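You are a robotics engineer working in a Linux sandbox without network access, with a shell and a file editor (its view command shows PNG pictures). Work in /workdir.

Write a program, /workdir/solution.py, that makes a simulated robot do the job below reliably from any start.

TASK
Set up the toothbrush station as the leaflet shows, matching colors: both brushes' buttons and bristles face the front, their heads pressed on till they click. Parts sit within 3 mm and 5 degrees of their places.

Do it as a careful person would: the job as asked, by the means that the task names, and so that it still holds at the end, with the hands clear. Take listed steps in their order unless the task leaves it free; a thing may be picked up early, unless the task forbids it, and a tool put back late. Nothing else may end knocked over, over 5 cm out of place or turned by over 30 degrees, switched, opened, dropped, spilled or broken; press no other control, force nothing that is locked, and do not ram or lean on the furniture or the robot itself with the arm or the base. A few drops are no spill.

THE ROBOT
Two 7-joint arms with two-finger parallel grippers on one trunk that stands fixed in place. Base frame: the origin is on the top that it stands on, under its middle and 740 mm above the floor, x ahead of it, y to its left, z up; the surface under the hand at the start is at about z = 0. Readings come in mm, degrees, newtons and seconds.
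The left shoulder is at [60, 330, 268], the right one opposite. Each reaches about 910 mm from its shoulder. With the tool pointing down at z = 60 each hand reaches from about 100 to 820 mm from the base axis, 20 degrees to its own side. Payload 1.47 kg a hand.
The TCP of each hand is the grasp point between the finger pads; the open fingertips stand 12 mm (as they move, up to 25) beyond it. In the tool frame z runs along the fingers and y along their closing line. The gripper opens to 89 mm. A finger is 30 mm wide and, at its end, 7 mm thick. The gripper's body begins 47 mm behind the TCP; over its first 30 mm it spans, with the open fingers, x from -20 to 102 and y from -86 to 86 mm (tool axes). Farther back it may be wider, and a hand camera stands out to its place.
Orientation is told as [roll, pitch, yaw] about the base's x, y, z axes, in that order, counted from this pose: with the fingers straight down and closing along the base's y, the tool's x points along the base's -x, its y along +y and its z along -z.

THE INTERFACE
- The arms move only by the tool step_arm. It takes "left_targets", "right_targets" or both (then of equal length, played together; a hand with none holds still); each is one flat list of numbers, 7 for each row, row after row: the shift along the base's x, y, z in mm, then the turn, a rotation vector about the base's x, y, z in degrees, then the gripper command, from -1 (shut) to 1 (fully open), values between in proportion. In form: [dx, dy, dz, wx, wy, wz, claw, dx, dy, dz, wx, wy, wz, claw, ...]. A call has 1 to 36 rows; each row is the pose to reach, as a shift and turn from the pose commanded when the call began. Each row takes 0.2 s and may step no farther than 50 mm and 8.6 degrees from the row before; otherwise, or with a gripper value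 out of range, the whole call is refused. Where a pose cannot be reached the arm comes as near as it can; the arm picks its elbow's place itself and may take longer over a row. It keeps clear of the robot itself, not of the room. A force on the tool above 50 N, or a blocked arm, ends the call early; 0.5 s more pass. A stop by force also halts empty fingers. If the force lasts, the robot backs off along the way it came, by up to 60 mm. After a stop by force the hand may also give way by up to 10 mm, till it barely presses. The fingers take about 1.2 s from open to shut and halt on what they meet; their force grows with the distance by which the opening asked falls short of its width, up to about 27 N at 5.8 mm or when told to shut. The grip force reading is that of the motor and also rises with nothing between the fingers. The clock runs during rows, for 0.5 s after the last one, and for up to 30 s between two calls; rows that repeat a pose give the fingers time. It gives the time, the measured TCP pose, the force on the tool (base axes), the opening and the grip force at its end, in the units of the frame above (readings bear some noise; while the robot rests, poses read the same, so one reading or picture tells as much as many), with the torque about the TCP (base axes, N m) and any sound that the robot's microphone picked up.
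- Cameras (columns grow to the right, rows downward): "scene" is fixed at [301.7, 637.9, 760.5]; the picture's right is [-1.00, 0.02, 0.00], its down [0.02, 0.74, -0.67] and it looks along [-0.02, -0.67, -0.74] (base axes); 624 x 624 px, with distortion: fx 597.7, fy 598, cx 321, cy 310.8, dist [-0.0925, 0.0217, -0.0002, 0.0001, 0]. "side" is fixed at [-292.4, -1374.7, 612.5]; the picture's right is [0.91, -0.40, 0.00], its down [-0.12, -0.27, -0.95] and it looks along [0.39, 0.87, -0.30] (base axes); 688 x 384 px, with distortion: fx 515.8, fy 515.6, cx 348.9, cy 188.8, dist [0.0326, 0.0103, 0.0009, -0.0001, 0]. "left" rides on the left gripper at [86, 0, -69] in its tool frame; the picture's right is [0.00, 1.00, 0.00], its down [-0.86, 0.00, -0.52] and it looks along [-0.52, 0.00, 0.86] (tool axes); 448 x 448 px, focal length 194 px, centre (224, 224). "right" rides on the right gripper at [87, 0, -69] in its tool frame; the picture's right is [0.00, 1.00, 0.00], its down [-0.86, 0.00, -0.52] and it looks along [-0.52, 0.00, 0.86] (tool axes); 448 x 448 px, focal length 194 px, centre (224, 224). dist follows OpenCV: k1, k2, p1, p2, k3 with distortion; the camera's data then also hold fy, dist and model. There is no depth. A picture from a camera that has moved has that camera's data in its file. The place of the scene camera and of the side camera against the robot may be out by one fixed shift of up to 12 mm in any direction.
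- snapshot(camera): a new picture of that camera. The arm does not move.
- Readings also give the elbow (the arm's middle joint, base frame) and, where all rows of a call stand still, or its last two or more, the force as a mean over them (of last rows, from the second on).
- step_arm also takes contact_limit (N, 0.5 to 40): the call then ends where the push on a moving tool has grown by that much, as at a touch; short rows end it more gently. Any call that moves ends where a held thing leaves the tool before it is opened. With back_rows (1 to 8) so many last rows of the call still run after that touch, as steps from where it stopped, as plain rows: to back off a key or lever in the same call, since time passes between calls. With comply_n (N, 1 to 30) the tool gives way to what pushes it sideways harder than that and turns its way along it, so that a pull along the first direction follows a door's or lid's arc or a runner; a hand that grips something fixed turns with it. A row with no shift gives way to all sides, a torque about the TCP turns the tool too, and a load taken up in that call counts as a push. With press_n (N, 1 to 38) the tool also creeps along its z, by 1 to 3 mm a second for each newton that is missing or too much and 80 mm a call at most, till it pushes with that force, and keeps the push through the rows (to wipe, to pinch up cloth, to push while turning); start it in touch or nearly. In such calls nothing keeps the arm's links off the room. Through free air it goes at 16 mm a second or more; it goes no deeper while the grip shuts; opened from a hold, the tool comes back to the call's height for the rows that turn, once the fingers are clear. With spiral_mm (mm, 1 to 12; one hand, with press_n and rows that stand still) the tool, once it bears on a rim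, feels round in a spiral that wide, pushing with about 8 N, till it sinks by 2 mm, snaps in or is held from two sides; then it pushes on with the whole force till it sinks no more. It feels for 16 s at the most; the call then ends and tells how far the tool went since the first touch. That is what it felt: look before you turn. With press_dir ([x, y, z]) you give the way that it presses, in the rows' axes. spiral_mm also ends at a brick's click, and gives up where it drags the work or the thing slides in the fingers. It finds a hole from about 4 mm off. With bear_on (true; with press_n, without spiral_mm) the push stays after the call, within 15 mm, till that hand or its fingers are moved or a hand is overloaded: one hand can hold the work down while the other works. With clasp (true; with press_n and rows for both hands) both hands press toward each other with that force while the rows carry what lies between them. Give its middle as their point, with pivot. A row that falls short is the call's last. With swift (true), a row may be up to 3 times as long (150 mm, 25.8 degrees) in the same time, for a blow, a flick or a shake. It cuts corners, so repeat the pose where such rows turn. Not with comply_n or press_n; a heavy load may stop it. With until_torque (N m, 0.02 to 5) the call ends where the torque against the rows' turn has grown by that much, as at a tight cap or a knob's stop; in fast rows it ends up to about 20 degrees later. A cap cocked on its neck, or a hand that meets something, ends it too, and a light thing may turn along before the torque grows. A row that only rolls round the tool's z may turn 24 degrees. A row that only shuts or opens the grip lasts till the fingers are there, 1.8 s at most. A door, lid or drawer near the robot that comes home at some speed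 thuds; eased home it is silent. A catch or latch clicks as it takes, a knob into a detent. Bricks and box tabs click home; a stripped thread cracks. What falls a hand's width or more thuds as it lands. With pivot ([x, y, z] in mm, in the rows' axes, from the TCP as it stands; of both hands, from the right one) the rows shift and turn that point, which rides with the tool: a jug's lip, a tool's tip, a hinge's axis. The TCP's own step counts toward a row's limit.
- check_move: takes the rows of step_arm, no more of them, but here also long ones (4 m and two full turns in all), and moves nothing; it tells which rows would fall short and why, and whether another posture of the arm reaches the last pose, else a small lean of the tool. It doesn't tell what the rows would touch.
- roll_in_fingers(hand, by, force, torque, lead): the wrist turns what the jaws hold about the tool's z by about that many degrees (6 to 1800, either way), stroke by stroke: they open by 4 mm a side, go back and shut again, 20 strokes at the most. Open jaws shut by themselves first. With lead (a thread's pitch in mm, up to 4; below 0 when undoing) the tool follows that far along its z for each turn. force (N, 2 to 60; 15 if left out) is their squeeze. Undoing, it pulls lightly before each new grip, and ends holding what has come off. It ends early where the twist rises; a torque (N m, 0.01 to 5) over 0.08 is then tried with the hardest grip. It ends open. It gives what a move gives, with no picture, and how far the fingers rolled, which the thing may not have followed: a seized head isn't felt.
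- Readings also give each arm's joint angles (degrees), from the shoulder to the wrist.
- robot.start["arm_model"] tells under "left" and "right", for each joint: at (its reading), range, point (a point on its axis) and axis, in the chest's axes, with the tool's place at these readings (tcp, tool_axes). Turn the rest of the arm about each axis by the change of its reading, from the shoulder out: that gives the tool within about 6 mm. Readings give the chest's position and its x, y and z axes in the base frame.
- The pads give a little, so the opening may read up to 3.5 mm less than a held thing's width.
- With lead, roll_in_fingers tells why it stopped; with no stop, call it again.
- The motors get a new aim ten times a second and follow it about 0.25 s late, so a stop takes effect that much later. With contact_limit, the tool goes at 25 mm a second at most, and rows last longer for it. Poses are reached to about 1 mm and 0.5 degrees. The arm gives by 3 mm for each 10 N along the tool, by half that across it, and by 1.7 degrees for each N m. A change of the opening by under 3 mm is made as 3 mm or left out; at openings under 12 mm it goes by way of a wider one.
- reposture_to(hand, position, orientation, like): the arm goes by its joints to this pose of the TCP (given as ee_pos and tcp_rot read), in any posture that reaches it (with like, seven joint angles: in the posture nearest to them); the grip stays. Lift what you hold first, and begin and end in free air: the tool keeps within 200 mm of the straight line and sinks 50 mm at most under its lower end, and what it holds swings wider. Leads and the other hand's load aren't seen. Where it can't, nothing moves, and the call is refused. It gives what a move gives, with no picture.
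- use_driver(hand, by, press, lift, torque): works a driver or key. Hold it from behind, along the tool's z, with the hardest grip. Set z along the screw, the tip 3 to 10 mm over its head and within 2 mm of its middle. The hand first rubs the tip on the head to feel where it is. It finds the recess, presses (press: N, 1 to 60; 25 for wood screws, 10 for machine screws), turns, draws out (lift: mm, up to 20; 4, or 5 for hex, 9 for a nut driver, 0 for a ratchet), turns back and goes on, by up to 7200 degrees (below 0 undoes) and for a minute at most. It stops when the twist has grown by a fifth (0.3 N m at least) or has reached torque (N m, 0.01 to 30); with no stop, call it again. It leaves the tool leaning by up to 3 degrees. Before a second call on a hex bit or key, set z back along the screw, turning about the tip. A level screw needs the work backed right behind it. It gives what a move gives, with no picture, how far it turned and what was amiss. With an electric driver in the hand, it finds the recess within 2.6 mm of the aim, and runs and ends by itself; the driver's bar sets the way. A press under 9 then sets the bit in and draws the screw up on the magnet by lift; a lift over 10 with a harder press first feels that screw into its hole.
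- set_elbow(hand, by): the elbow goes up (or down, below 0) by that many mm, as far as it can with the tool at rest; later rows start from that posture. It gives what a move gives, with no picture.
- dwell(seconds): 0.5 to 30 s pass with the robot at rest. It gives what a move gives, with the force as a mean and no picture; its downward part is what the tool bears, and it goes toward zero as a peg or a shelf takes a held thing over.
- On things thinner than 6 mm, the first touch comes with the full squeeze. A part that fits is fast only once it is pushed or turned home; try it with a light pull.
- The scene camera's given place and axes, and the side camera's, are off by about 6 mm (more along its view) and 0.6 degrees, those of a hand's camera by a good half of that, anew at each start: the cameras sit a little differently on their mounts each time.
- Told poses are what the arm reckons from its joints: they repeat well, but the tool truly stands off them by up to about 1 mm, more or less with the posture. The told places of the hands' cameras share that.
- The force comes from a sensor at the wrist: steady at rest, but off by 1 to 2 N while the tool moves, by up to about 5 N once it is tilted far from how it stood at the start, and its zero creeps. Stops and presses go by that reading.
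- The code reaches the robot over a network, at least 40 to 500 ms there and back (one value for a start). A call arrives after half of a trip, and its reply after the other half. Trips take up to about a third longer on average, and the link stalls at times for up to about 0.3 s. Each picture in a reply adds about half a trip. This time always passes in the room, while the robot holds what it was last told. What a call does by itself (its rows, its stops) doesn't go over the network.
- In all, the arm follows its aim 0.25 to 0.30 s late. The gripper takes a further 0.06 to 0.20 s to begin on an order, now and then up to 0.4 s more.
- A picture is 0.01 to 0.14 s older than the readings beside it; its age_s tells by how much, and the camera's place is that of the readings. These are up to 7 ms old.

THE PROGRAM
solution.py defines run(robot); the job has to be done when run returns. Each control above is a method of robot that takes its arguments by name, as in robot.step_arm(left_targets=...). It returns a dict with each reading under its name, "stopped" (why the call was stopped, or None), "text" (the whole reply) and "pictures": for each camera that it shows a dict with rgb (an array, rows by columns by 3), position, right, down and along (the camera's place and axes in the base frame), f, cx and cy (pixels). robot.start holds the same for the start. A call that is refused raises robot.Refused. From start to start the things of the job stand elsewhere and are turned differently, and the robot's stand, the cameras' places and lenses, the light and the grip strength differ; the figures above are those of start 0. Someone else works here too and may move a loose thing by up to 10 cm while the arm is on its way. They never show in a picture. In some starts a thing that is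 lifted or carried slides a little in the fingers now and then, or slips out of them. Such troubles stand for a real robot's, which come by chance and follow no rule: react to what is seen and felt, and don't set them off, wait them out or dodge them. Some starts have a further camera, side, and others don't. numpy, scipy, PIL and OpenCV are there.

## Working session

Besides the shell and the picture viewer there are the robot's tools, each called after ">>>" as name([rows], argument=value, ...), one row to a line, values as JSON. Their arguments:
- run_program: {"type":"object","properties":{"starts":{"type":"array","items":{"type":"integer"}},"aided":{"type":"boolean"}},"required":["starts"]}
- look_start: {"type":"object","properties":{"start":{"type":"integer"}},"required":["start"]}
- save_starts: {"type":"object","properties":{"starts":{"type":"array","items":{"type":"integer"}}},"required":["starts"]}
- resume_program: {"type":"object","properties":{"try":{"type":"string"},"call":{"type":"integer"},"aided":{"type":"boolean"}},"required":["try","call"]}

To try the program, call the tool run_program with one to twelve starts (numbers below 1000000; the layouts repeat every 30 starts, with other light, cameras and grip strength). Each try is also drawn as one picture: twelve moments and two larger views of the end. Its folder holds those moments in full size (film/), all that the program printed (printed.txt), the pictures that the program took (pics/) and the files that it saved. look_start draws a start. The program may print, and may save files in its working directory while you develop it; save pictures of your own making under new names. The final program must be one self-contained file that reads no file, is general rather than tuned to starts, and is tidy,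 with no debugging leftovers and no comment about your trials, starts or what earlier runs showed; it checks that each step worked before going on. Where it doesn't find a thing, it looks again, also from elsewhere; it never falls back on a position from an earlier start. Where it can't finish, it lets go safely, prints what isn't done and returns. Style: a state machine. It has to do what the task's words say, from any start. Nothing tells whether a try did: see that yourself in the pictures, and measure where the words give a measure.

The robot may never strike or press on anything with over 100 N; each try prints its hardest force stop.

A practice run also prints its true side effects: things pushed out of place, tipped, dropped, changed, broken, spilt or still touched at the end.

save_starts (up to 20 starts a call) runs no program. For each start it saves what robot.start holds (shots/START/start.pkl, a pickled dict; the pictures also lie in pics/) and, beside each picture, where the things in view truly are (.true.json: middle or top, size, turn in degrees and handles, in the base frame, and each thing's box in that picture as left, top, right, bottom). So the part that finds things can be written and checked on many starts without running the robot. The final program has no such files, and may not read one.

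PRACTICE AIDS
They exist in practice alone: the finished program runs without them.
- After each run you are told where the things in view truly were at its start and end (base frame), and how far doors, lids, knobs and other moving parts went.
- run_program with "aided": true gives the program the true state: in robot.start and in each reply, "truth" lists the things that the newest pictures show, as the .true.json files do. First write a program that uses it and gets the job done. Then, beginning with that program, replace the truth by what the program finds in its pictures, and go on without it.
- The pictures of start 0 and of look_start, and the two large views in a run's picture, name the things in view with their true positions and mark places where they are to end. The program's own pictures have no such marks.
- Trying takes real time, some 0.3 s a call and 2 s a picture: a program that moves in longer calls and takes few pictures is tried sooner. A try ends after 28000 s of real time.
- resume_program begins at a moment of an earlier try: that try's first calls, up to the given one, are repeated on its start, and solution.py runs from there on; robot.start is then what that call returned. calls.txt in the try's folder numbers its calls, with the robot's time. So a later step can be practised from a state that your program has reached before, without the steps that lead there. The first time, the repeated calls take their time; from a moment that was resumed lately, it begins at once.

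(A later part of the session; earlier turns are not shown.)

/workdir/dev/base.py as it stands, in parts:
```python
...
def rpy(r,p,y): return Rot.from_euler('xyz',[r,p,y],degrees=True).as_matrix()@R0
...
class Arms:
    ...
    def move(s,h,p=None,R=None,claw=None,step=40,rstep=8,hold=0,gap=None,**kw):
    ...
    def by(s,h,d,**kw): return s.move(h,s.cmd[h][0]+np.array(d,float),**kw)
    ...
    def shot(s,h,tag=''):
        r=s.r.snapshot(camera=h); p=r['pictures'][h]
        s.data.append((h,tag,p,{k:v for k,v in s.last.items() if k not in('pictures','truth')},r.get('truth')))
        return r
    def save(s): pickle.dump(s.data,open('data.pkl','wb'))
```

View /workdir/start0/pics/000_scene.png

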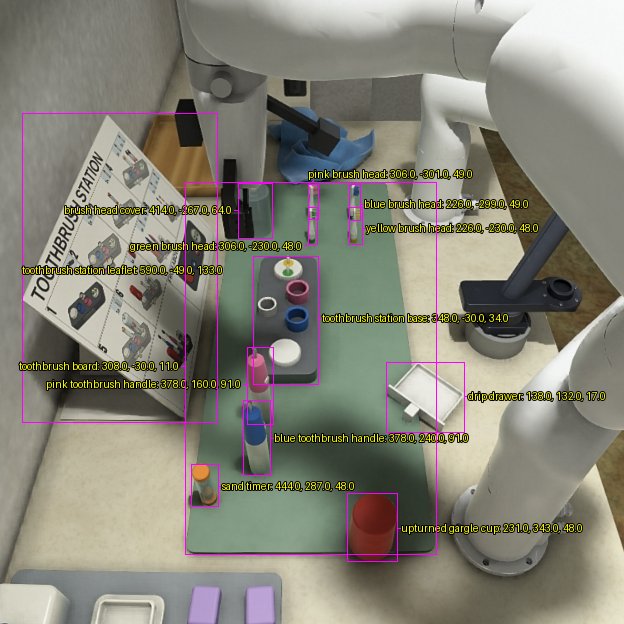

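```bash
cd /workdir && cat summ.py && cat dev/mont.py && ls runs/007_start2 runs/007_start2/pics | head -60 && cat runs/007_start2/printed.txt | cut -c1-260 | head -80
```

```text
import json,glob,sys,pickle
from collections import defaultdict
by=defaultdict(dict)
for s in range(30):
    for f in glob.glob(f'shots/{s}/pics/*.true.json'):
        for t in json.load(open(f))['things']:
            by[t['name']][s]=t
print({n:len(d) for n,d in by.items()})
for n,d in by.items():
    if 'head' in n or 'handle' in n or 'cup' in n or 'timer' in n or 'drawer' in n: continue
    print(n)
    for s,t in sorted(d.items()):
        print('  ',s,{k:v for k,v in t.items() if k not in('name','box')})
import sys,glob
from PIL import Image, ImageDraw
def mont(files,out='/tmp/m.png',cols=3,scale=1,rot=False,crop=None):
    ims=[]
    for f in files:
        m=Image.open(f).convert('RGB')
        if crop: m=m.crop(crop)
        if rot: m=m.rotate(180)
        m=m.resize((int(m.width*scale),int(m.height*scale)),Image.LANCZOS)
        ImageDraw.Draw(m).text((3,3),'/'.join(f.split('/')[-3:]),fill=(255,255,0))
        ims.append(m)
    w=max(m.width for m in ims);h=max(m.height for m in ims)
    W=Image.new('RGB',(w*cols,h*((len(ims)+cols-1)//cols)))
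    for i,m in enumerate(ims): W.paste(m,(w*(i%cols),h*(i//cols)))
    W.save(out)
if __name__=='__main__':
    import argparse
    p=argparse.ArgumentParser(); p.add_argument('f',nargs='+'); p.add_argument('-c',type=int,default=3); p.add_argument('-s',type=float,default=1); p.add_argument('-r',action='store_true'); p.add_argument('-o',default='/tmp/m.png'); p.add_argument('-b',type=int,nargs=4)
    a=p.parse_args(); mont(a.f,a.o,a.c,a.s,a.r,a.b)
runs/007_start2:
calls.txt
data.pkl
film
film.png
pics
printed.txt
solution.py

runs/007_start2/pics:
000_left.json
000_left.png
000_right.json
000_right.png
000_scene.json
000_scene.png
000_side.json
000_side.png
003_left.json
003_left.png
007_left.json
007_left.png
009_left.json
009_left.png
013_left.json
013_left.png
015_left.json
015_left.png
018_left.json
018_left.png
021_left.json
021_left.png
028_right.json
028_right.png
031_right.json
031_right.png
034_right.json
034_right.png
039_right.json
039_right.png
041_right.json
041_right.png
045_right.json
045_right.png
050_right.json
050_right.png
053_right.json
053_right.png
056_right.json
056_right.png
061_right.json
061_right.png
063_right.json
063_right.png
067_right.json
067_right.png
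r want [ 330. -300.  350.] got [330.1, -301.1, 350.1] [0.1, -0.3, 0.0] F [0.1, 0.0, 0.0] T [-0.01, 0.03, 0.0] gap 88.8 0.0 t 1.5 
l want [206.5 135.  120. ] got [206.5, 135.0, 119.7] [-0.1, -0.1, 0.1] F [0.0, -0.2, -0.2] T [0.05, -0.01, -0.01] gap 40.3 0.1 t 3.9 
   TRUE drip drawer [252.0, 135.0, 18.0] -90.0 0 [8.0, 27.0]
l want [206.5 135.   36. ] got [206.2, 135.2, 36.0] [-0.1, 0.0, 0.1] F [-0.1, 0.4, -0.1] T [-0.05, 0.0, -0.01] gap 40.3 0.0 t 8.8 
l want [206.5 135.   36. ] got [205.9, 135.3, 35.8] [-0.1, 0.0, 0.1] F [0.0, 0.0, 0.2] T [-0.02, -0.01, -0.02] gap 16.1 25.8 t 10.5 
   TRUE drip drawer [252.0, 135.0, 18.0] -90.0 0 [8.0, 27.0]
l want [206.5 135.   66. ] got [206.0, 135.1, 66.2] [-0.1, 0.1, 0.1] F [-0.1, 0.1, -0.3] T [0.0, 0.0, -0.02] gap 16.1 25.6 t 12.4 
   TRUE drip drawer [252.0, 135.0, 48.0] -90.0 0 [39.0, 58.0]
l want [246.5 -30.   66. ] got [245.9, -30.6, 65.6] [0.0, 0.1, 0.1] F [0.0, -0.1, -0.3] T [0.0, 0.02, -0.02] gap 16.1 25.8 t 15.1 
l want [246.5 -30.   40. ] got [246.5, -30.6, 40.2] [-0.1, 0.1, 0.1] F [-0.2, 0.2, -0.2] T [-0.02, -0.01, -0.01] gap 16.1 26.6 t 16.2 
   TRUE drip drawer [292.0, -30.0, 22.0] -90.0 0 [12.0, 32.0]
   TRUE toothbrush station base [398.0, -30.0, 34.0] -90.0 0 [8.0, 59.0]
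STOP/SHORT stopped in row 1 (left hand): the force on the tool changed by as much as was asked; the commanded pose now lies on the row's line, as far along as the tool got
l want [306.5 -30.   40. ] got [253.9, -29.3, 39.5] [-0.1, 0.1, 0.0] F [-0.4, 0.0, -0.7] T [0.02, -0.03, 0.0] gap 16.1 25.6 t 18.4 {'stopped in row 1 (left hand)': "the force on the tool changed by as much as was asked; the commanded pose now lies on the row's
   TRUE drip drawer [300.0, -29.0, 22.0] -90.0 0 [13.0, 32.0]
   TRUE toothbrush station base [398.0, -30.0, 34.0] -90.0 0 [9.0, 59.0]
STOP/SHORT stopped in row 2 (left hand): the force on the tool changed by as much as was asked; the commanded pose now lies on the row's line, as far along as the tool got
l want [330.5 -30.   38. ] got [253.9, -29.3, 39.8] [-0.1, 0.1, 0.0] F [-0.3, -0.1, -0.1] T [0.0, 0.04, -0.03] gap 16.1 25.9 t 20.5 {'stopped in row 2 (left hand)': "the force on the tool changed by as much as was asked; the commanded pose now lies on the row'
   TRUE drip drawer [300.0, -29.0, 22.0] -90.0 0 [12.0, 32.0]
   TRUE toothbrush station base [398.0, -30.0, 34.0] -90.0 0 [9.0, 59.0]
l want [253.9 -29.3  39.8] got [253.8, -29.3, 39.7] [-0.1, 0.1, 0.0] F [0.1, 0.0, 0.1] T [0.01, 0.01, 0.0] gap 30.0 0.0 t 23.0 
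l want [233.9 -29.3 119.8] got [233.2, -29.9, 119.8] [-0.2, 0.0, 0.0] F [0.1, 0.1, -0.1] T [0.01, 0.01, -0.01] gap 30.0 0.0 t 24.6 
   TRUE drip drawer [300.0, -29.0, 18.0] -90.0 0 [9.0, 28.0]
   TRUE toothbrush station base [398.0, -30.0, 34.0] -90.0 0 [9.0, 59.0]
l want [300. 200. 300.] got [299.4, 200.3, 299.6] [-0.4, 0.1, 0.0] F [0.0, 0.5, -0.1] T [-0.03, -0.01, 0.0] gap 30.0 0.1 t 27.9 
l want [330. 300. 350.] got [330.3, 299.8, 350.1] [-0.2, 0.0, 0.0] F [-0.1, -0.2, -0.2] T [0.03, -0.02, 0.0] gap 30.0 0.0 t 29.6 
r want [ 358. -230.  200.] got [357.6, -230.8, 200.1] [0.0, 0.3, -0.1] F [0.0, -0.3, 0.0] T [0.04, -0.01, 0.0] gap 30.0 0.1 t 31.5 
r want [ 358. -230.  130.] got [357.4, -230.7, 129.7] [0.0, 0.1, -0.1] F [0.0, 0.4, 0.0] T [-0.08, -0.01, 0.0] gap 30.0 0.1 t 33.0 
   TRUE green brush head [356.0, -230.0, 48.0] -90.0 0 [9.0, 87.0]
STOP/SHORT stopped in row 1 (right hand): the force on the tool changed by as much as was asked; the commanded pose now lies on the row's line, as far along as the tool got
r want [ 358. -230.   97.] got [357.9, -230.7, 127.8] [-0.2, -0.1, -0.2] F [-1.0, -0.6, 1.7] T [-0.02, -0.03, -0.02] gap 30.0 1.0 t 35.1 {'stopped in row 1 (right hand)': "the force on the tool changed by as much as was asked; the commanded pose now lies on th
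r want [ 357.9 -230.7  127.8] got [358.5, -230.4, 129.3] [-0.1, -0.2, -0.2] F [-1.1, -0.6, 3.7] T [-0.01, -0.03, -0.01] gap 0.0 20.5 t 36.9 
   TRUE green brush head [356.0, -230.0, 48.0] -90.0 0 [9.0, 87.0]
r want [ 357.9 -230.7  152.8] got [357.9, -230.4, 152.7] [-0.1, -0.1, -0.2] F [0.3, -0.2, 0.0] T [0.02, 0.05, -0.01] gap 0.0 20.0 t 39.7 
   TRUE green brush head [356.0, -230.0, 48.0] -90.0 0 [9.0, 87.0]
r want [ 358. -230.  170.] got [357.8, -230.4, 169.8] [-0.1, -0.1, -0.2] F [0.1, 0.0, 0.3] T [-0.01, 0.01, -0.01] gap 0.0 20.2 t 41.5 
r want [ 398. -110.  170.] got [398.6, -110.9, 169.6] [-0.1, -0.1, -0.2] F [0.3, -0.1, 0.0] T [0.01, 0.05, -0.01] gap 0.0 19.2 t 44.0 
r want [ 398.  -110.   150.6] got [397.9, -109.5, 150.5] [-0.1, -0.1, -0.2] F [0.1, -0.2, 0.2] T [0.02, 0.02, 0.0] gap 0.0 19.8 t 45.9 
   TRUE green brush head [356.0, -230.0, 48.0] -90.0 0 [9.0, 87.0]
r want [ 398.  -110.   126.6] got [398.2, -109.8, 125.6] [-0.1, 0.0, -0.2] F [0.1, -0.1, 0.3] T [0.01, 0.01, 0.01] gap 0.0 19.8 t 49.1 
   TRUE green brush head [356.0, -230.0, 48.0] -90.0 0 [9.0, 87.0]
   TRUE toothbrush station base [398.0, -30.0, 34.0] -90.0 0 [9.0, 59.0]
r want [ 398.  -110.   126.6] got [398.2, -109.7, 125.8] [-0.1, -0.1, -0.2] F [0.1, -0.1, 0.1] T [0.01, 0.01, 0.0] gap 14.9 0.1 t 51.2 
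r want [ 398.  -110.   166.6] got [398.1, -109.7, 166.3] [0.0, -0.2, -0.2] F [0.1, -0.1, 0.1] T [0.01, 0.0, 0.0] gap 14.9 0.0 t 52.4 
   TRUE green brush head [356.0, -230.0, 48.0] -90.0 0 [9.0, 87.0]
   TRUE toothbrush station base [398.0, -30.0, 34.0] -90.0 0 [9.0, 59.0]
r want [ 398.  -110.   206.6] got [398.4, -109.3, 206.7] [0.0, -0.2, -0.1] F [0.5, -0.1, 0.2] T [0.02, 0.06, 0.0] gap 14.9 0.0 t 54.1 
r want [ 278. -230.  200.] got [277.6, -229.4, 198.9] [0.2, -0.3, 0.1] F [-0.1, -0.2, -0.1] T [0.03, 0.0, 0.0] gap 30.0 0.0 t 56.0 
r want [ 278. -230.  130.] got [277.5, -229.5, 129.8] [0.0, 0.1, 0.2] F [0.2, -0.1, -0.1] T [0.01, 0.04, 0.0] gap 30.0 0.1 t 57.4 
   TRUE yellow brush head [276.0, -230.0, 48.0] -90.0 0 [9.0, 87.0]
r want [ 278. -230.   97.] got [277.9, -229.7, 96.7] [0.0, 0.0, 0.2] F [0.2, 0.1, 0.2] T [-0.02, 0.02, 0.0] gap 30.0 0.1 t 60.3 
r want [ 278. -230.   97.] got [277.9, -229.8, 96.6] [0.0, -0.1, 0.2] F [0.1, 0.0, 0.0] T [-0.02, 0.0, 0.0] gap 10.8 25.5 t 62.0 
   TRUE yellow brush head [276.0, -230.0, 48.0] -90.0 0 [9.0, 87.0]
r want [ 278. -230.  122.] got [277.7, -229.7, 122.0] [0.0, -0.1, 0.2] F [0.2, -0.3, -0.3] T [0.03, 0.02, -0.01] gap 10.8 25.9 t 64.7 
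   TRUE yellow brush head [276.0, -230.0, 74.0] -90.0 0 [35.0, 113.0]
r want [ 278. -230.  170.] got [278.1, -229.6, 169.7] [0.1, 0.0, 0.2] F [0.2, -0.2, -0.3] T [0.03, 0.03, -0.01] gap 10.8 26.0 t 66.6 
r want [ 398. -134.  170.] got [398.6, -133.7, 169.7] [0.1, 0.1, 0.1] F [0.3, -0.1, -0.1] T [0.02, 0.04, -0.01] gap 10.8 26.1 t 68.4 
r want [ 398.  -134.   150.6] got [398.2, -133.4, 150.2] [0.2, 0.1, 0.1] F [0.3, 0.1, 0.1] T [-0.02, 0.05, -0.01] gap 10.8 25.5 t 69.5 
   TRUE yellow brush head [396.0, -134.0, 102.0] -90.0 0 [63.0, 141.0]
STOP/SHORT stopped in row 8 (right hand): the force on the tool changed by as much as was asked; the commanded pose now lies on the row's line, as far along as the tool got
r want [ 398.  -134.   126.6] got [398.6, -133.8, 130.6] [0.1, 0.1, 0.1] F [-0.1, -0.2, 0.6] T [-0.04, 0.01, -0.01] gap 10.8 25.6 t 72.7 {'stopped in row 8 (right hand)': "the force on the tool changed by as much as was asked; the commanded pose now lies on th
   TRUE yellow brush head [396.0, -134.0, 82.0] -90.0 1 [43.0, 121.0]
   TRUE toothbrush station base [398.0, -30.0, 34.0] -90.0 0 [9.0, 59.0]
r want [ 398.6 -133.8  130.6] got [398.7, -133.7, 130.6] [0.2, 0.1, 0.1] F [0.2, 0.1, -0.3] T [-0.02, 0.03, -0.01] gap 14.9 0.0 t 74.7 
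r want [ 398.6 -133.8  170.6] got [397.8, -133.9, 170.0] [0.3, -0.1, 0.2] F [0.4, 0.0, -0.1] T [-0.01, 0.05, -0.01] gap 14.9 0.1 t 75.8 
   TRUE green brush head [356.0, -230.0, 49.0] -90.0 0 [10.0, 88.0]
   TRUE yellow brush head [396.0, -134.0, 82.0] -90.0 0 [43.0, 121.0]
   TRUE toothbrush station base [398.0, -30.0, 34.0] -90.0 0 [9.0, 59.0]
r want [ 398.6 -133.8  210.6] got [399.0, -134.2, 210.1] [0.3, -0.1, 0.1] F [0.9, -0.3, 0.1] T [0.04, 0.11, -0.01] gap 14.9 0.0 t 77.5 
```

```bash
cd /workdir && cat > dev/lay.py <<'E'
import json,glob,pickle
def layout(s):
    out={}
    for f in sorted(glob.glob(f'/workdir/shots/{s}/pics/*.true.json')):
        for t in json.load(open(f))['things']: out[t['name']]=t
    return out
if __name__=='__main__':
  for s in range(30):
    L=layout(s); g=lambda k:next((t for n,t in L.items() if k in n),None)
    b=g('station base')['centre']
    f=lambda t:'      ---      ' if t is None else f"({t['centre'][0]-b[0]:5.0f},{t['centre'][1]-b[1]:5.0f},t{t['tilt']:2.0f})"
    d=g('drawer')
    print(s,'base',b[:2],'cover',f(g('cover')),'timer',f(g('timer')),'cup',f(g('cup')),'drawer',f(d),None if d is None else round((d['yaw']+90+180)%360-180))
  print(layout(0))
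E
python3 dev/lay.py
```

```text
0 base [348.0, -30.0] cover (   66, -237,t 0) timer (   96,  317,t 0) cup ( -117,  373,t 0) drawer ( -210,  162,t 7) -130
1 base [398.0, -30.0] cover (   12, -322,t 0) timer (  -61,  163,t 0) cup ( -131,  340,t 0) drawer ( -203,  221,t 8) 59
2 base [398.0, -30.0] cover (    1, -226,t 0) timer (   81,  238,t 0) cup ( -196,  286,t 0) drawer ( -146,  165,t 0) 0
3 base [398.0, 20.0] cover (   54, -210,t 0) timer (   34,  325,t 0) cup ( -186,  311,t 0) drawer ( -178,  169,t 0) 29
4 base [398.0, 20.0] cover (    9, -316,t 0) timer (   80,  -38,t 0) cup ( -126,  314,t 0) drawer ( -167,  170,t 0) -133
5 base [398.0, -80.0] cover (   17, -183,t 0) timer (  -43,  198,t 0) cup ( -121,  328,t 0) drawer ( -230,  188,t 5) -149
6 base [398.0, -30.0] cover (    3, -234,t 0) timer (   69,  243,t 0) cup ( -214,  257,t15) drawer ( -199,  118,t 0) 173
7 base [348.0, 20.0] cover (   53, -277,t 0) timer (   57,  274,t 0) cup (  -81,  388,t 0) drawer ( -183,  113,t 0) -145
8 base [398.0, -80.0] cover (   79, -117,t 0) timer (   66,  221,t 0) cup ( -149,  294,t 0) drawer ( -240,  189,t 6) -168
9 base [398.0, 70.0] cover (   37, -198,t 0) timer (  -39,  171,t 0) cup ( -183,  279,t 0) drawer ( -146,  165,t 0) 0
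10 base [348.0, 20.0] cover (   23, -312,t 0) timer (  -37,  173,t 0) cup ( -150,  318,t 0) drawer ( -209,  150,t 7) 150
11 base [398.0, 70.0] cover (   59, -217,t 0) timer (   98,   61,t 0) cup (  -87,  319,t 0) drawer ( -211,  177,t 7) 73
12 base [398.0, 70.0] cover (   71, -242,t 0) timer (   62,  -50,t 0) cup ( -154,  272,t 0) drawer ( -208,  159,t 9) 14
13 base [398.0, 70.0] cover (   52, -213,t 0) timer (  -64,  235,t 0) cup ( -101,  363,t 0) drawer ( -170,  163,t 0) -19
14 base [398.0, -30.0] cover (   14, -318,t 0) timer (   93,   19,t 0) cup ( -171,  367,t 0) drawer ( -232,  204,t 6) 43
15 base [348.0, 20.0] cover (  113, -281,t 0) timer (   83,  283,t 0) cup ( -172,  288,t 0) drawer ( -166,  138,t 0) 52
16 base [398.0, -80.0] cover (   45, -194,t 0) timer (  -51,  261,t 0) cup ( -175,  345,t 0) drawer ( -227,  203,t 6) -5
17 base [348.0, 20.0] cover (    9, -303,t 0) timer (   67,   71,t 0) cup ( -187,  264,t 0) drawer ( -146,  165,t 0) 0
18 base [398.0, -30.0] cover (   62, -258,t 0) timer (  -62,  281,t 0) cup ( -257,  264,t92) drawer ( -177,  133,t 0) 173
19 base [348.0, 20.0] cover (   12, -176,t 0) timer (  -36,  256,t 0) cup (  -93,  321,t 0) drawer ( -149,  172,t 0) -98
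20 base [398.0, 70.0] cover (   -1, -226,t 0) timer (  104,  234,t 0) cup (  -85,  346,t 0) drawer ( -187,  139,t 0) 39
21 base [398.0, -80.0] cover (   69, -191,t 0) timer (   86,  -51,t 0) cup ( -186,  327,t 0) drawer ( -205,  178,t 9) 29
22 base [348.0, 20.0] cover (   49, -203,t 0) timer (   67,   59,t 0) cup ( -158,  360,t 0) drawer ( -227,  174,t 5) 119
23 base [398.0, -30.0] cover (   41, -306,t 0) timer (   56,  268,t 0) cup (  -98,  341,t 0) drawer ( -221,  164,t 7) 89
24 base [398.0, 70.0] cover (   91, -296,t 0) timer (   55,  237,t 0) cup ( -132,  372,t 0) drawer ( -180,  165,t 0) -124
25 base [398.0, -30.0] cover (   68, -248,t 0) timer (   71,  236,t 0) cup ( -120,  364,t 0) drawer ( -239,  185,t 5) 71
26 base [398.0, -80.0] cover (   27, -307,t 0) timer (  -62,  303,t 0) cup ( -131,  381,t 0) drawer ( -154,  225,t 0) -92
27 base [398.0, -30.0] cover (   -6, -298,t 0) timer (   58,  229,t 0) cup ( -157,  356,t 0) drawer ( -212,  201,t 7) 54
28 base [398.0, -30.0] cover (   59, -295,t 0) timer (   62,   77,t 0) cup (  -88,  289,t 0) drawer ( -206,  230,t 7) 125
29 base [398.0, -30.0] cover (   25, -312,t 0) timer (   68,   44,t 0) cup ( -121,  363,t 0) drawer ( -232,  224,t 5) 138
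{'blue toothbrush handle': {'name': 'blue toothbrush handle', 'centre': [378.0, 240.0, 91.0], 'size': [28.0, 28.0, 165.0], 'yaw': -70.0, 'tilt': 0, 'foot_top_z': [8.0, 173.0], 'box': [333, 159, 341, 204]}, 'pink toothbrush handle': {'name': 'pink toothbrush handle', 'centre': [378.0, 160.0, 91.0], 'size': [28.0, 28.0, 165.0], 'yaw': -115.0, 'tilt': 0, 'foot_top_z': [8.0, 174.0], 'box': [342, 164, 350, 210]}, 'green brush head': {'name': 'green brush head', 'centre': [306.0, -230.0, 48.0], 'size': [14.0, 18.0, 78.0], 'yaw': -90.0, 'tilt': 0, 'foot_top_z': [9.0, 87.0], 'box': [375, 231, 381, 259]}, 'yellow brush head': {'name': 'yellow brush head', 'centre': [226.0, -230.0, 48.0], 'size': [14.0, 18.0, 78.0], 'yaw': -90.0, 'tilt': 0, 'foot_top_z': [9.0, 87.0], 'box': [348, 236, 355, 264]}, 'brush head cover': {'name': 'brush head cover', 'centre': [414.0, -267.0, 64.0], 'size': [58.0, 58.0, 110.0], 'yaw': 28.0, 'tilt': 0, 'foot_top_z': [9.0, 120.0], 'box': [409, 218, 431, 261]}, 'upturned gargle cup': {'name': 'upturned gargle cup', 'centre': [231.0, 343.0, 48.0], 'size': [56.0, 56.0, 80.0], 'yaw': 135.0, 'tilt': 0, 'foot_top_z': [8.0, 88.0]}, 'sand timer': {'name': 'sand timer', 'centre': [444.0, 287.0, 48.0], 'size': [22.0, 22.0, 80.0], 'yaw': 100.0, 'tilt': 0, 'foot_top_z': [8.0, 88.0], 'box': [349, 176, 351, 198]}, 'drip drawer': {'name': 'drip drawer', 'centre': [138.0, 132.0, 17.0], 'size': [100.0, 96.0, 19.0], 'yaw': 140.0, 'tilt': 7, 'foot_top_z': [0.0, 34.0], 'box': [263, 212, 293, 230]}, 'blue brush head': {'name': 'blue brush head', 'centre': [226.0, -299.0, 49.0], 'size': [14.0, 18.0, 78.0], 'yaw': -110.0, 'tilt': 0, 'foot_top_z': [9.0, 88.0], 'box': [359, 246, 367, 275]}, 'pink brush head': {'name': 'pink brush head', 'centre': [306.0, -301.0, 49.0], 'size': [14.0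, 18.0, 78.0], 'yaw': -65.0, 'tilt': 0, 'foot_top_z': [9.0, 88.0], 'box': [388, 240, 394, 269]}, 'toothbrush station base': {'name': 'toothbrush station base', 'centre': [348.0, -30.0, 34.0], 'size': [260.0, 100.0, 50.0], 'yaw': -90.0, 'tilt': 0, 'foot_top_z': [9.0, 59.0], 'box': [333, 208, 394, 248]}, 'toothbrush station leaflet': {'name': 'toothbrush station leaflet', 'centre': [590.0, -49.0, 133.0], 'size': [420.0, 193.0, 265.0], 'yaw': -90.0, 'tilt': 0, 'foot_top_z': [0.0, 265.0], 'box': [376, 131, 496, 253]}, 'toothbrush board': {'name': 'toothbrush board', 'centre': [308.0, -30.0, 11.0], 'size': [780.0, 320.0, 21.0], 'yaw': -90.0, 'tilt': 0, 'foot_top_z': [0.0, 23.0], 'box': [272, 192, 467, 304]}}
```

```bash
cd /workdir && cat > dev/e6.py <<'E'
def run(robot):
    a=Arms(robot)
    def tr(h,*names):
        r=a.shot(h,names[0])
        for t in r.get('truth') or []:
            if any(n in t['name'] for n in names): print('   TRUE',t['name'],t['centre'],t['yaw'],t['tilt'],t['foot_top_z'])
    B=np.array([398,70,8.6]); R=rpy(0,0,0)
    a.move('right',[330,-300,350])
    L='left'
    y=235
    a.move(L,[230,y,150],R,gap=40); a.move(L,[206.5,y,120],R,gap=40); tr(L,'drawer')
    a.move(L,[206.5,y,36],step=20,contact_limit=5); a.move(L,claw=-1); tr(L,'drawer')
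    a.by(L,[0,0,30]); tr(L,'drawer')
    x0=348-21.5
    a.move(L,[x0-85,70,66]); a.move(L,[x0-85,70,42.5]); tr(L,'drawer','base')
    a.move(L,[x0-55,70,42.5],contact_limit=4); tr(L,'drawer','base')
    if a.last['stopped']:
        for dz in (1.5,3,4.5):
            a.move(L,[x0-80,70,42.5+dz]); a.move(L,[x0-55,70,42.5+dz],contact_limit=4)
            if not a.last['stopped']: break
    c=a.cmd[L][0].copy()
    for d in([0,0,6],[0,0,-6],[0,6,0],[0,-6,0]):
        print('feel',d); a.move(L,c+np.array(d),contact_limit=2,step=1.5); a.move(L,c)
    tr(L,'drawer','base')
    a.move(L,[x0+6,70,c[2]],contact_limit=4,step=3); tr(L,'drawer','base'); print(a.last['text'])
    a.move(L,gap=30); a.by(L,[-20,0,80]); tr(L,'drawer','base')
    a.move(L,[250,70,140],rpy(0,-20,0)); tr(L,'drawer','base')
    a.save()
E
cat dev/base.py dev/e6.py > solution.py
```

```text
(no output)
```

>>> run_program(starts=[9], aided=true)

```text
start 9: the program ran to its end; ended at 33 s after 30 calls; force stops 0; side effects: none; picture: runs/008_start9/film.png
truly, at the start (base frame, mm): blue toothbrush handle middle [428.0, 340.0, 91.0], turned -70.0 degrees; pink toothbrush handle middle [428.0, 260.0, 91.0], turned -115.0 degrees; green brush head middle [356.0, -130.0, 48.0], turned -90.0 degrees; yellow brush head middle [276.0, -130.0, 48.0], turned -90.0 degrees; brush head cover middle [435.0, -128.0, 64.0], turned 100.0 degrees; upturned gargle cup middle [215.0, 349.0, 48.0], turned -37.0 degrees; sand timer middle [359.0, 241.0, 48.0], turned -108.0 degrees; drip drawer middle [252.0, 235.0, 18.0], turned -90.0 degrees; blue brush head middle [276.0, -199.0, 48.0], turned -110.0 degrees; pink brush head middle [356.0, -201.0, 48.0], turned -65.0 degrees; toothbrush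 station base middle [398.0, 70.0, 34.0], turned -90.0 degrees; toothbrush board middle [358.0, 70.0, 11.0], turned -90.0 degrees; toothbrush station leaflet middle [641.0, 63.0, 133.0], turned -92.0 degrees; lavender guest soap middle [417.0, 530.0, 19.0], turned -86.0 degrees; lavender guest soap middle [483.0, 530.0, 19.0], turned -93.0 degrees
truly, at the end (base frame, mm): blue toothbrush handle middle [428.0, 340.0, 91.0], turned -70.0 degrees; pink toothbrush handle middle [428.0, 260.0, 91.0], turned -115.0 degrees; green brush head middle [356.0, -130.0, 48.0], turned -90.0 degrees; yellow brush head middle [276.0, -130.0, 48.0], turned -90.0 degrees; brush head cover middle [435.0, -128.0, 64.0], turned 100.0 degrees; upturned gargle cup middle [215.0, 349.0, 48.0], turned -37.0 degrees; sand timer middle [359.0, 241.0, 48.0], turned -108.0 degrees; drip drawer middle [372.0, 70.0, 22.0], turned -90.0 degrees; blue brush head middle [276.0, -199.0, 48.0], turned -110.0 degrees; pink brush head middle [356.0, -201.0, 48.0], turned -65.0 degrees; toothbrush board middle [358.0, 70.0, 11.0], turned -90.0 degrees; toothbrush station base middle [398.0, 70.0, 34.0], turned -90.0 degrees; blue guest towel middle [349.0, -452.0, 22.0], its own corners [[425.0, -549.0, 3.0], [329.0, -486.0, 3.0], [217.0, -489.0, 34.0], [402.0, -304.0, 12.0]], 30% lying open; toothbrush station leaflet middle [641.0, 63.0, 133.0], turned -92.0 degrees
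's line, as far along as the tool got"}
l want [271.5  70.   42.5] got [271.6, 70.7, 42.8] [0.0, 0.1, -0.1] F [-0.1, 0.2, -0.4] T [-0.03, 0.0, 0.0] gap 16.0 24.8 t 24.7 
   TRUE drip drawer [317.0, 71.0, 25.0] -90.0 0 [15.0, 35.0]
   TRUE toothbrush station base [398.0, 70.0, 34.0] -90.0 0 [9.0, 59.0]
STOP/SHORT stopped in row 21 (left hand): the force on the tool changed by as much as was asked; the commanded pose now lies on the row's line, as far along as the tool got
l want [332.5  70.   42.5] got [326.1, 70.1, 42.5] [0.0, 0.1, -0.1] F [-0.7, -0.2, 0.0] T [-0.02, 0.0, -0.03] gap 16.0 25.1 t 29.6 {'stopped in row 21 (left hand)': "the force on the tool changed by as much as was asked; the commanded pose now lies on the row's line, as far along as the tool got"}
   TRUE drip drawer [372.0, 70.0, 24.0] -90.0 0 [15.0, 34.0]
   TRUE toothbrush station base [398.0, 70.0, 34.0] -90.0 0 [9.0, 59.0]
time_s: 29.6
left_ee_pos: [326.1, 70.1, 42.5]
left_tcp_rot: [0.0, 0.1, -0.1]
left_contact_force: [-0.7, -0.2, 0.0]
left_wrist_torque: [-0.02, 0.0, -0.03]
left_finger_gap: 16.0
left_finger_force: 25.1
left_joint angles: [135.8, -83.6, -87.6, 141.8, -84.1, 86.4, -82.6]
left_elbow: [304.9, 495.0, 303.0]
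right_ee_pos: [329.6, -299.9, 349.9]
right_tcp_rot: [0.2, -0.1, -0.3]
right_contact_force: [0.1, 0.2, -0.2]
right_wrist_torque: [-0.03, 0.01, 0.0]
right_finger_gap: 88.8
right_finger_force: 0.1
right_joint angles: [49.7, -47.5, -26.2, 130.4, -18.9, 93.5, -149.7]
right_elbow: [-41.1, -485.1, 501.0]
left joints allow a turn about the tool's z of: [90.0, -260.0]
chest position: [-0.1, -0.1, 268.1]
chest axes: [[1.0, 0.0, 0.0], [0.0, 1.0, 0.0], [0.0, 0.0, 1.0]]
stopped in row 21 (left hand): the force on the tool changed by as much as was asked; the commanded pose now lies on the row's line, as far along as the tool got
l want [326.1  70.1  42.5] got [326.1, 70.1, 42.4] [0.0, 0.1, -0.1] F [-0.2, 0.0, 0.1] T [-0.02, -0.03, -0.01] gap 30.0 0.1 t 30.9 
l want [306.1  70.1 122.5] got [305.8, 70.7, 122.8] [-0.1, -0.1, -0.1] F [-0.3, 0.0, -0.1] T [-0.01, -0.04, -0.01] gap 30.0 0.0 t 32.0 
   TRUE drip drawer [372.0, 70.0, 22.0] -90.0 0 [13.0, 32.0]
   TRUE toothbrush station base [398.0, 70.0, 34.0] -90.0 0 [9.0, 59.0]
l want [250.  70. 140.] got [250.5, 70.5, 140.5] [-0.2, -20.3, 0.2] F [-0.3, 0.0, 0.2] T [-0.01, -0.03, -0.01] gap 30.0 0.1 t 33.3 
   TRUE drip drawer [372.0, 70.0, 22.0] -90.0 0 [13.0, 32.0]
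   TRUE toothbrush station base [398.0, 70.0, 34.0] -90.0 0 [9.0, 59.0]
```

```bash
cd /workdir && cut -c1-200 runs/008_start9/printed.txt | head -40; python3 dev/mont.py -r -s 1.3 -c 3 $(ls runs/008_start9/pics/0[0-9][1-9]_left.png runs/008_start9/pics/0[1-9]0_left.png | sort | tail -6)
```

```text
r want [ 330. -300.  350.] got [329.7, -300.3, 350.0] [0.3, -0.1, -0.3] F [0.0, 0.2, -0.3] T [-0.03, 0.01, 0.0] gap 88.8 0.0 t 1.7 
l want [230. 235. 150.] got [230.6, 234.5, 149.7] [0.1, 0.0, -0.1] F [-0.1, -0.1, 0.0] T [0.01, -0.02, -0.01] gap 39.9 0.0 t 3.9 
l want [206.5 235.  120. ] got [206.3, 234.8, 119.7] [0.1, 0.0, -0.2] F [0.0, -0.1, 0.0] T [0.01, 0.01, -0.01] gap 39.9 0.1 t 4.7 
   TRUE drip drawer [252.0, 235.0, 18.0] -90.0 0 [8.0, 27.0]
l want [206.5 235.   36. ] got [206.1, 235.0, 36.1] [0.1, 0.1, -0.1] F [0.0, 0.0, 0.2] T [0.0, -0.01, 0.0] gap 39.9 0.0 t 9.9 
l want [206.5 235.   36. ] got [206.1, 234.9, 36.2] [0.1, 0.1, -0.1] F [-1.0, 0.9, 3.1] T [-0.07, -0.01, 0.02] gap 16.0 25.6 t 11.4 
   TRUE drip drawer [252.0, 235.0, 18.0] -90.0 0 [8.0, 28.0]
l want [206.5 235.   66. ] got [206.1, 234.8, 66.0] [0.0, 0.1, 0.0] F [-0.4, -0.2, -0.8] T [0.01, -0.02, -0.01] gap 16.0 25.1 t 12.5 
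   TRUE drip drawer [252.0, 235.0, 48.0] -90.0 0 [38.0, 57.0]
l want [241.5  70.   66. ] got [241.4, 69.3, 65.9] [0.0, 0.1, -0.1] F [-0.1, -0.1, -0.6] T [0.01, 0.02, -0.01] gap 16.0 24.7 t 14.3 
l want [241.5  70.   42.5] got [241.3, 69.3, 42.7] [0.0, 0.0, -0.1] F [0.0, 0.0, -0.4] T [0.0, 0.03, -0.01] gap 16.0 25.7 t 15.1 
   TRUE drip drawer [287.0, 70.0, 24.0] -90.0 0 [15.0, 34.0]
   TRUE toothbrush station base [398.0, 70.0, 34.0] -90.0 0 [8.0, 59.0]
l want [271.5  70.   42.5] got [271.7, 70.3, 42.5] [0.0, 0.1, 0.0] F [0.0, -0.1, -0.5] T [0.01, 0.02, -0.01] gap 16.0 24.7 t 16.9 
   TRUE drip drawer [318.0, 70.0, 24.0] -90.0 0 [15.0, 34.0]
   TRUE toothbrush station base [398.0, 70.0, 34.0] -90.0 0 [8.0, 59.0]
feel [0, 0, 6]
STOP/SHORT stopped in row 3 (left hand): the force on the tool changed by as much as was asked; the commanded pose now lies on the row's line, as far along as the tool got
l want [271.5  70.   48.5] got [271.8, 69.3, 43.8] [0.0, 0.1, -0.1] F [-0.1, 0.1, -0.6] T [-0.02, 0.01, 0.0] gap 16.0 25.1 t 18.1 {'stopped in row 3 (left hand)': "the force on the tool changed by as 
l want [271.5  70.   42.5] got [271.5, 70.5, 42.2] [0.0, 0.1, -0.1] F [-0.1, 0.0, -0.2] T [0.0, 0.01, 0.0] gap 16.0 25.2 t 18.9 
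feel [0, 0, -6]
STOP/SHORT stopped in row 3 (left hand): the force on the tool changed by as much as was asked; the commanded pose now lies on the row's line, as far along as the tool got
l want [271.5  70.   36.5] got [271.1, 70.5, 40.2] [0.0, 0.0, -0.1] F [-0.3, 0.0, 0.1] T [0.01, -0.02, 0.0] gap 16.0 24.8 t 20.0 {'stopped in row 3 (left hand)': "the force on the tool changed by as m
l want [271.5  70.   42.5] got [271.4, 69.6, 42.5] [0.0, 0.1, -0.1] F [-0.2, 0.1, -0.2] T [-0.01, -0.01, -0.01] gap 16.0 24.6 t 20.8 
feel [0, 6, 0]
STOP/SHORT stopped in row 3 (left hand): the force on the tool changed by as much as was asked; the commanded pose now lies on the row's line, as far along as the tool got
l want [271.5  76.   42.5] got [271.6, 71.6, 42.8] [0.0, 0.0, -0.2] F [0.0, -0.6, -0.1] T [0.01, -0.04, -0.06] gap 16.0 25.2 t 22.0 {'stopped in row 3 (left hand)': "the force on the tool changed by a
l want [271.5  70.   42.5] got [271.8, 70.4, 42.2] [0.0, 0.1, -0.1] F [-0.4, 0.0, -0.4] T [-0.01, -0.04, -0.01] gap 16.0 25.1 t 22.8 
feel [0, -6, 0]
STOP/SHORT stopped in row 3 (left hand): the force on the tool changed by as much as was asked; the commanded pose now lies on the row's line, as far along as the tool got
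l want [271.5  64.   42.5] got [271.4, 68.3, 42.1] [0.0, 0.0, 0.0] F [-0.1, 0.3, -0.4] T [0.0, -0.03, 0.03] gap 16.0 24.8 t 23.9 {'stopped in row 3 (left hand)': "the force on the tool changed by as m
l want [271.5  70.   42.5] got [271.6, 70.7, 42.8] [0.0, 0.1, -0.1] F [-0.1, 0.2, -0.4] T [-0.03, 0.0, 0.0] gap 16.0 24.8 t 24.7 
   TRUE drip drawer [317.0, 71.0, 25.0] -90.0 0 [15.0, 35.0]
   TRUE toothbrush station base [398.0, 70.0, 34.0] -90.0 0 [9.0, 59.0]
STOP/SHORT stopped in row 21 (left hand): the force on the tool changed by as much as was asked; the commanded pose now lies on the row's line, as far along as the tool got
l want [332.5  70.   42.5] got [326.1, 70.1, 42.5] [0.0, 0.1, -0.1] F [-0.7, -0.2, 0.0] T [-0.02, 0.0, -0.03] gap 16.0 25.1 t 29.6 {'stopped in row 21 (left hand)': "the force on the tool changed by a
   TRUE drip drawer [372.0, 70.0, 24.0] -90.0 0 [15.0, 34.0]
   TRUE toothbrush station base [398.0, 70.0, 34.0] -90.0 0 [9.0, 59.0]
time_s: 29.6
left_ee_pos: [326.1, 70.1, 42.5]
```

View /tmp/m.png

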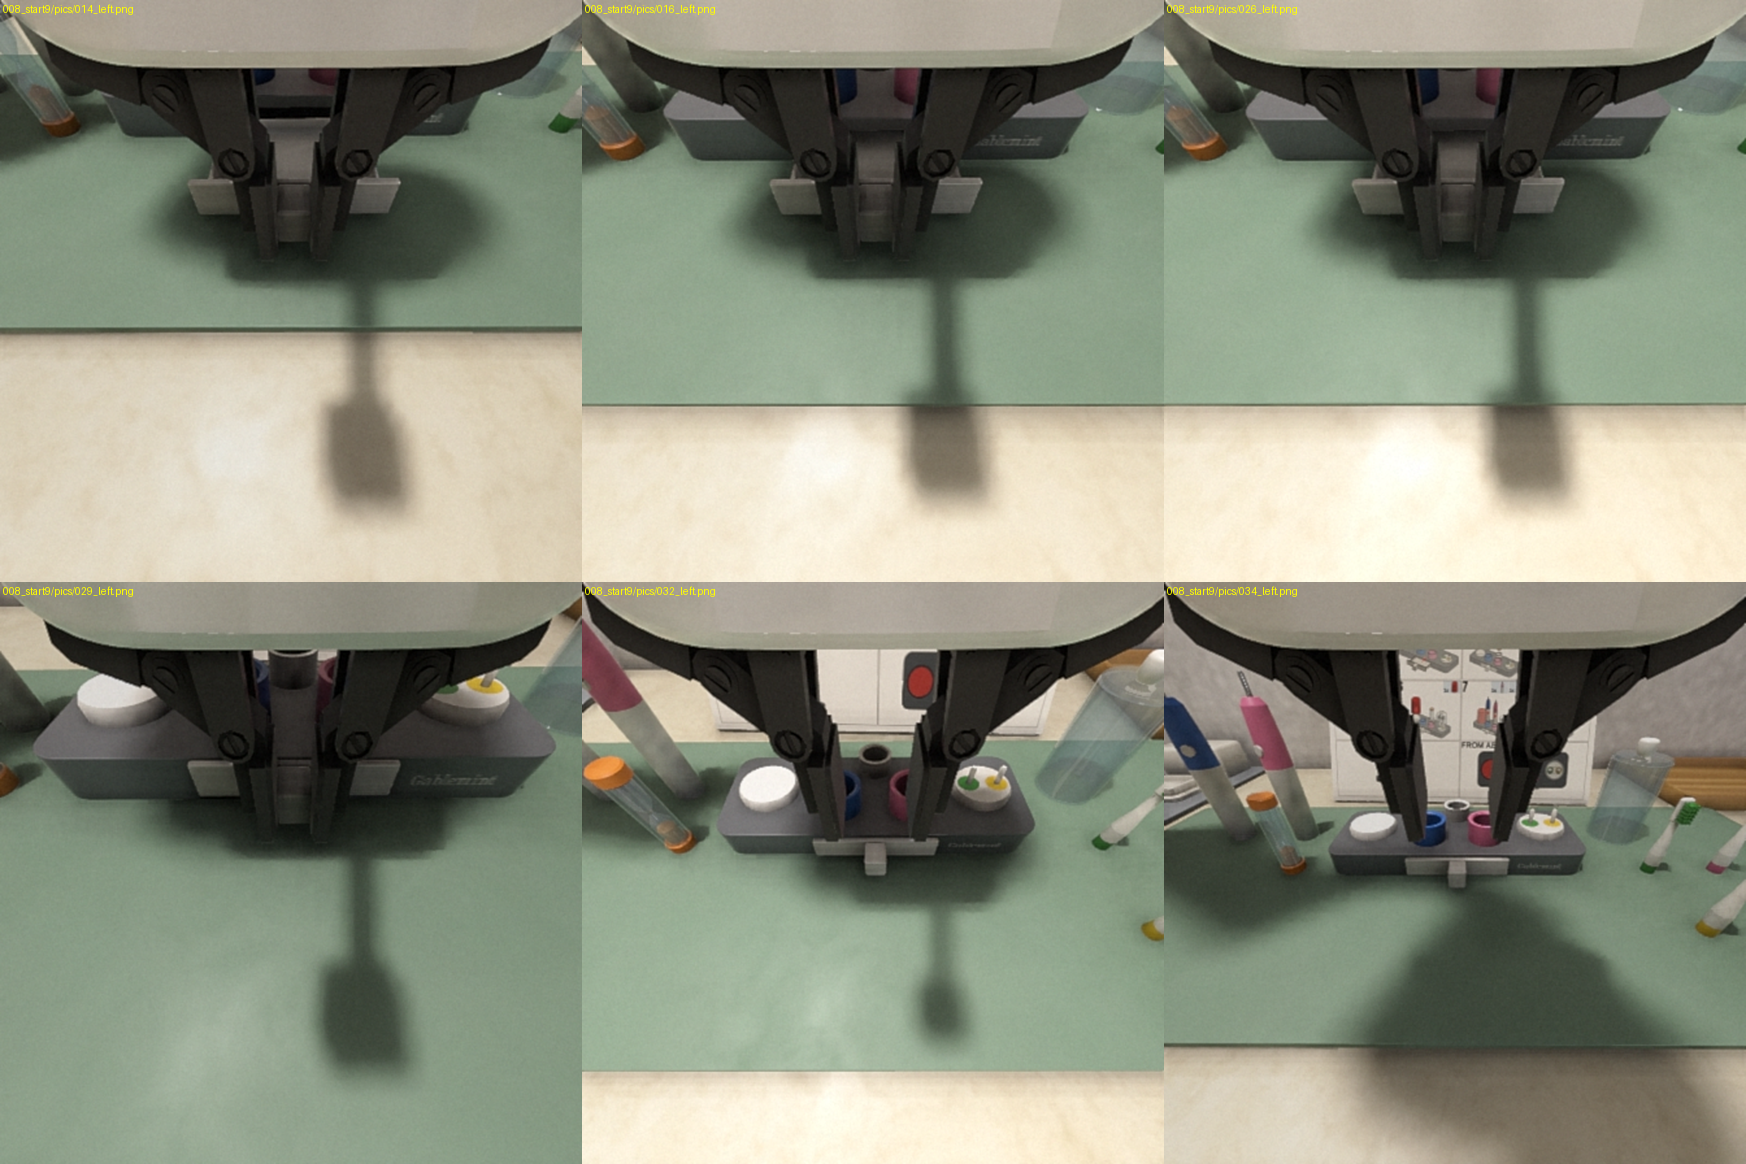

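```bash
cd /workdir && tail -4 runs/008_start9/calls.txt | cut -c1-200; cat > dev/e7.py <<'E'
def run(robot):
    a=Arms(robot); a.claw['left']=30/44.4-1
    def tr(h,*names):
        r=a.shot(h,names[0])
        for t in r.get('truth') or []:
            if any(n in t['name'] for n in names): print('   TRUE',t['name'],t['centre'],t['yaw'],t['tilt'],t['foot_top_z'])
    def feel(h,n=4,step=1.5,lim=1.5):
        c=a.cmd[h][0].copy(); a.v=False
        for d in([n,0,0],[-n,0,0],[0,n,0],[0,-n,0]):
            a.move(h,c+np.array(d),contact_limit=lim,step=step); print('   feel',d,np.round(np.array(a.last[h+'_ee_pos'])-c,1),bool(a.last['stopped'])); a.move(h,c)
        a.v=True
    R=rpy(0,0,0); L='left'; H='right'
    print('--- timer')
    a.move(L,[300,150,260],R,gap=40); a.move(L,[340,241,260]); 
    Rt=rpy(0,-25,0)
    a.move(L,[359-60,241,88+130],Rt); tr(L,'timer')
    # vertical grasp is blocked? pink handle is 71 away
    a.move(L,[359,241,200],R); a.move(L,[359,241,95],contact_limit=4); tr(L,'timer'); a.move(L,claw=-1); tr(L,'timer')
    a.move(L,[359,241,200]); tr(L,'timer'); a.move(L,[380,100,200]); a.move(L,[429,70,95+45]); tr(L,'timer','base')
    a.move(L,[429,70,95+36],contact_limit=3,step=3); feel(L)
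    a.move(L,[429,70,95+20],contact_limit=3,step=3); tr(L,'timer'); a.move(L,gap=34); a.by(L,[0,0,60]); tr(L,'timer')
    a.move(L,[300,300,350])
    for name,x,y in(('green',358,-80),('yellow',278,-104)):
        print('---',name)
        a.move(H,[x,-130,220],R,gap=24); a.move(H,[x,-130,130]); tr(H,name)
        a.move(H,[x,-130,9+65+25],contact_limit=4); a.move(H,claw=-1); tr(H,name)
        a.by(H,[0,0,25],step=5)
        a.move(H,[x,-130,200]); a.move(H,[398,70+y,200]); a.move(H,[398,70+y,8.6+54+90]); tr(H,name)
        a.move(H,[398,70+y,8.6+42+90],contact_limit=4,step=3); feel(H,3,1.5,1); 
        a.move(H,[398,70+y,8.6+30+90],contact_limit=4,step=3); tr(H,name,'base')
        a.move(H,gap=15); a.by(H,[0,0,40]); tr(H,name,'green','base'); a.by(H,[0,0,40])
    print('--- cover')
    a.move(H,[435,-128,220],gap=34); a.move(H,[435,-128,150]); tr(H,'cover')
    a.move(H,[435,-128,9.2+97+25],contact_limit=4); a.move(H,claw=-1); tr(H,'cover')
    a.by(H,[0,0,130]); tr(H,'cover'); a.move(H,[398,-22,261]); tr(H,'cover')
    a.move(H,[398,-22,131+45],contact_limit=3); tr(H,'cover'); a.move(H,[398,-22,131+28],contact_limit=3,step=3); feel(H,5)
    a.move(H,[398,-22,131+20],contact_limit=3,step=3); tr(H,'cover','green','yellow'); a.move(H,gap=30); a.by(H,[0,0,60]); tr(H,'cover','green','yellow')
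    a.save()
E
cat dev/base.py dev/e7.py > solution.py
```

```text
27 32.0 s step_arm
28 32.1 s snapshot
29 33.3 s step_arm
30 33.3 s snapshot
```

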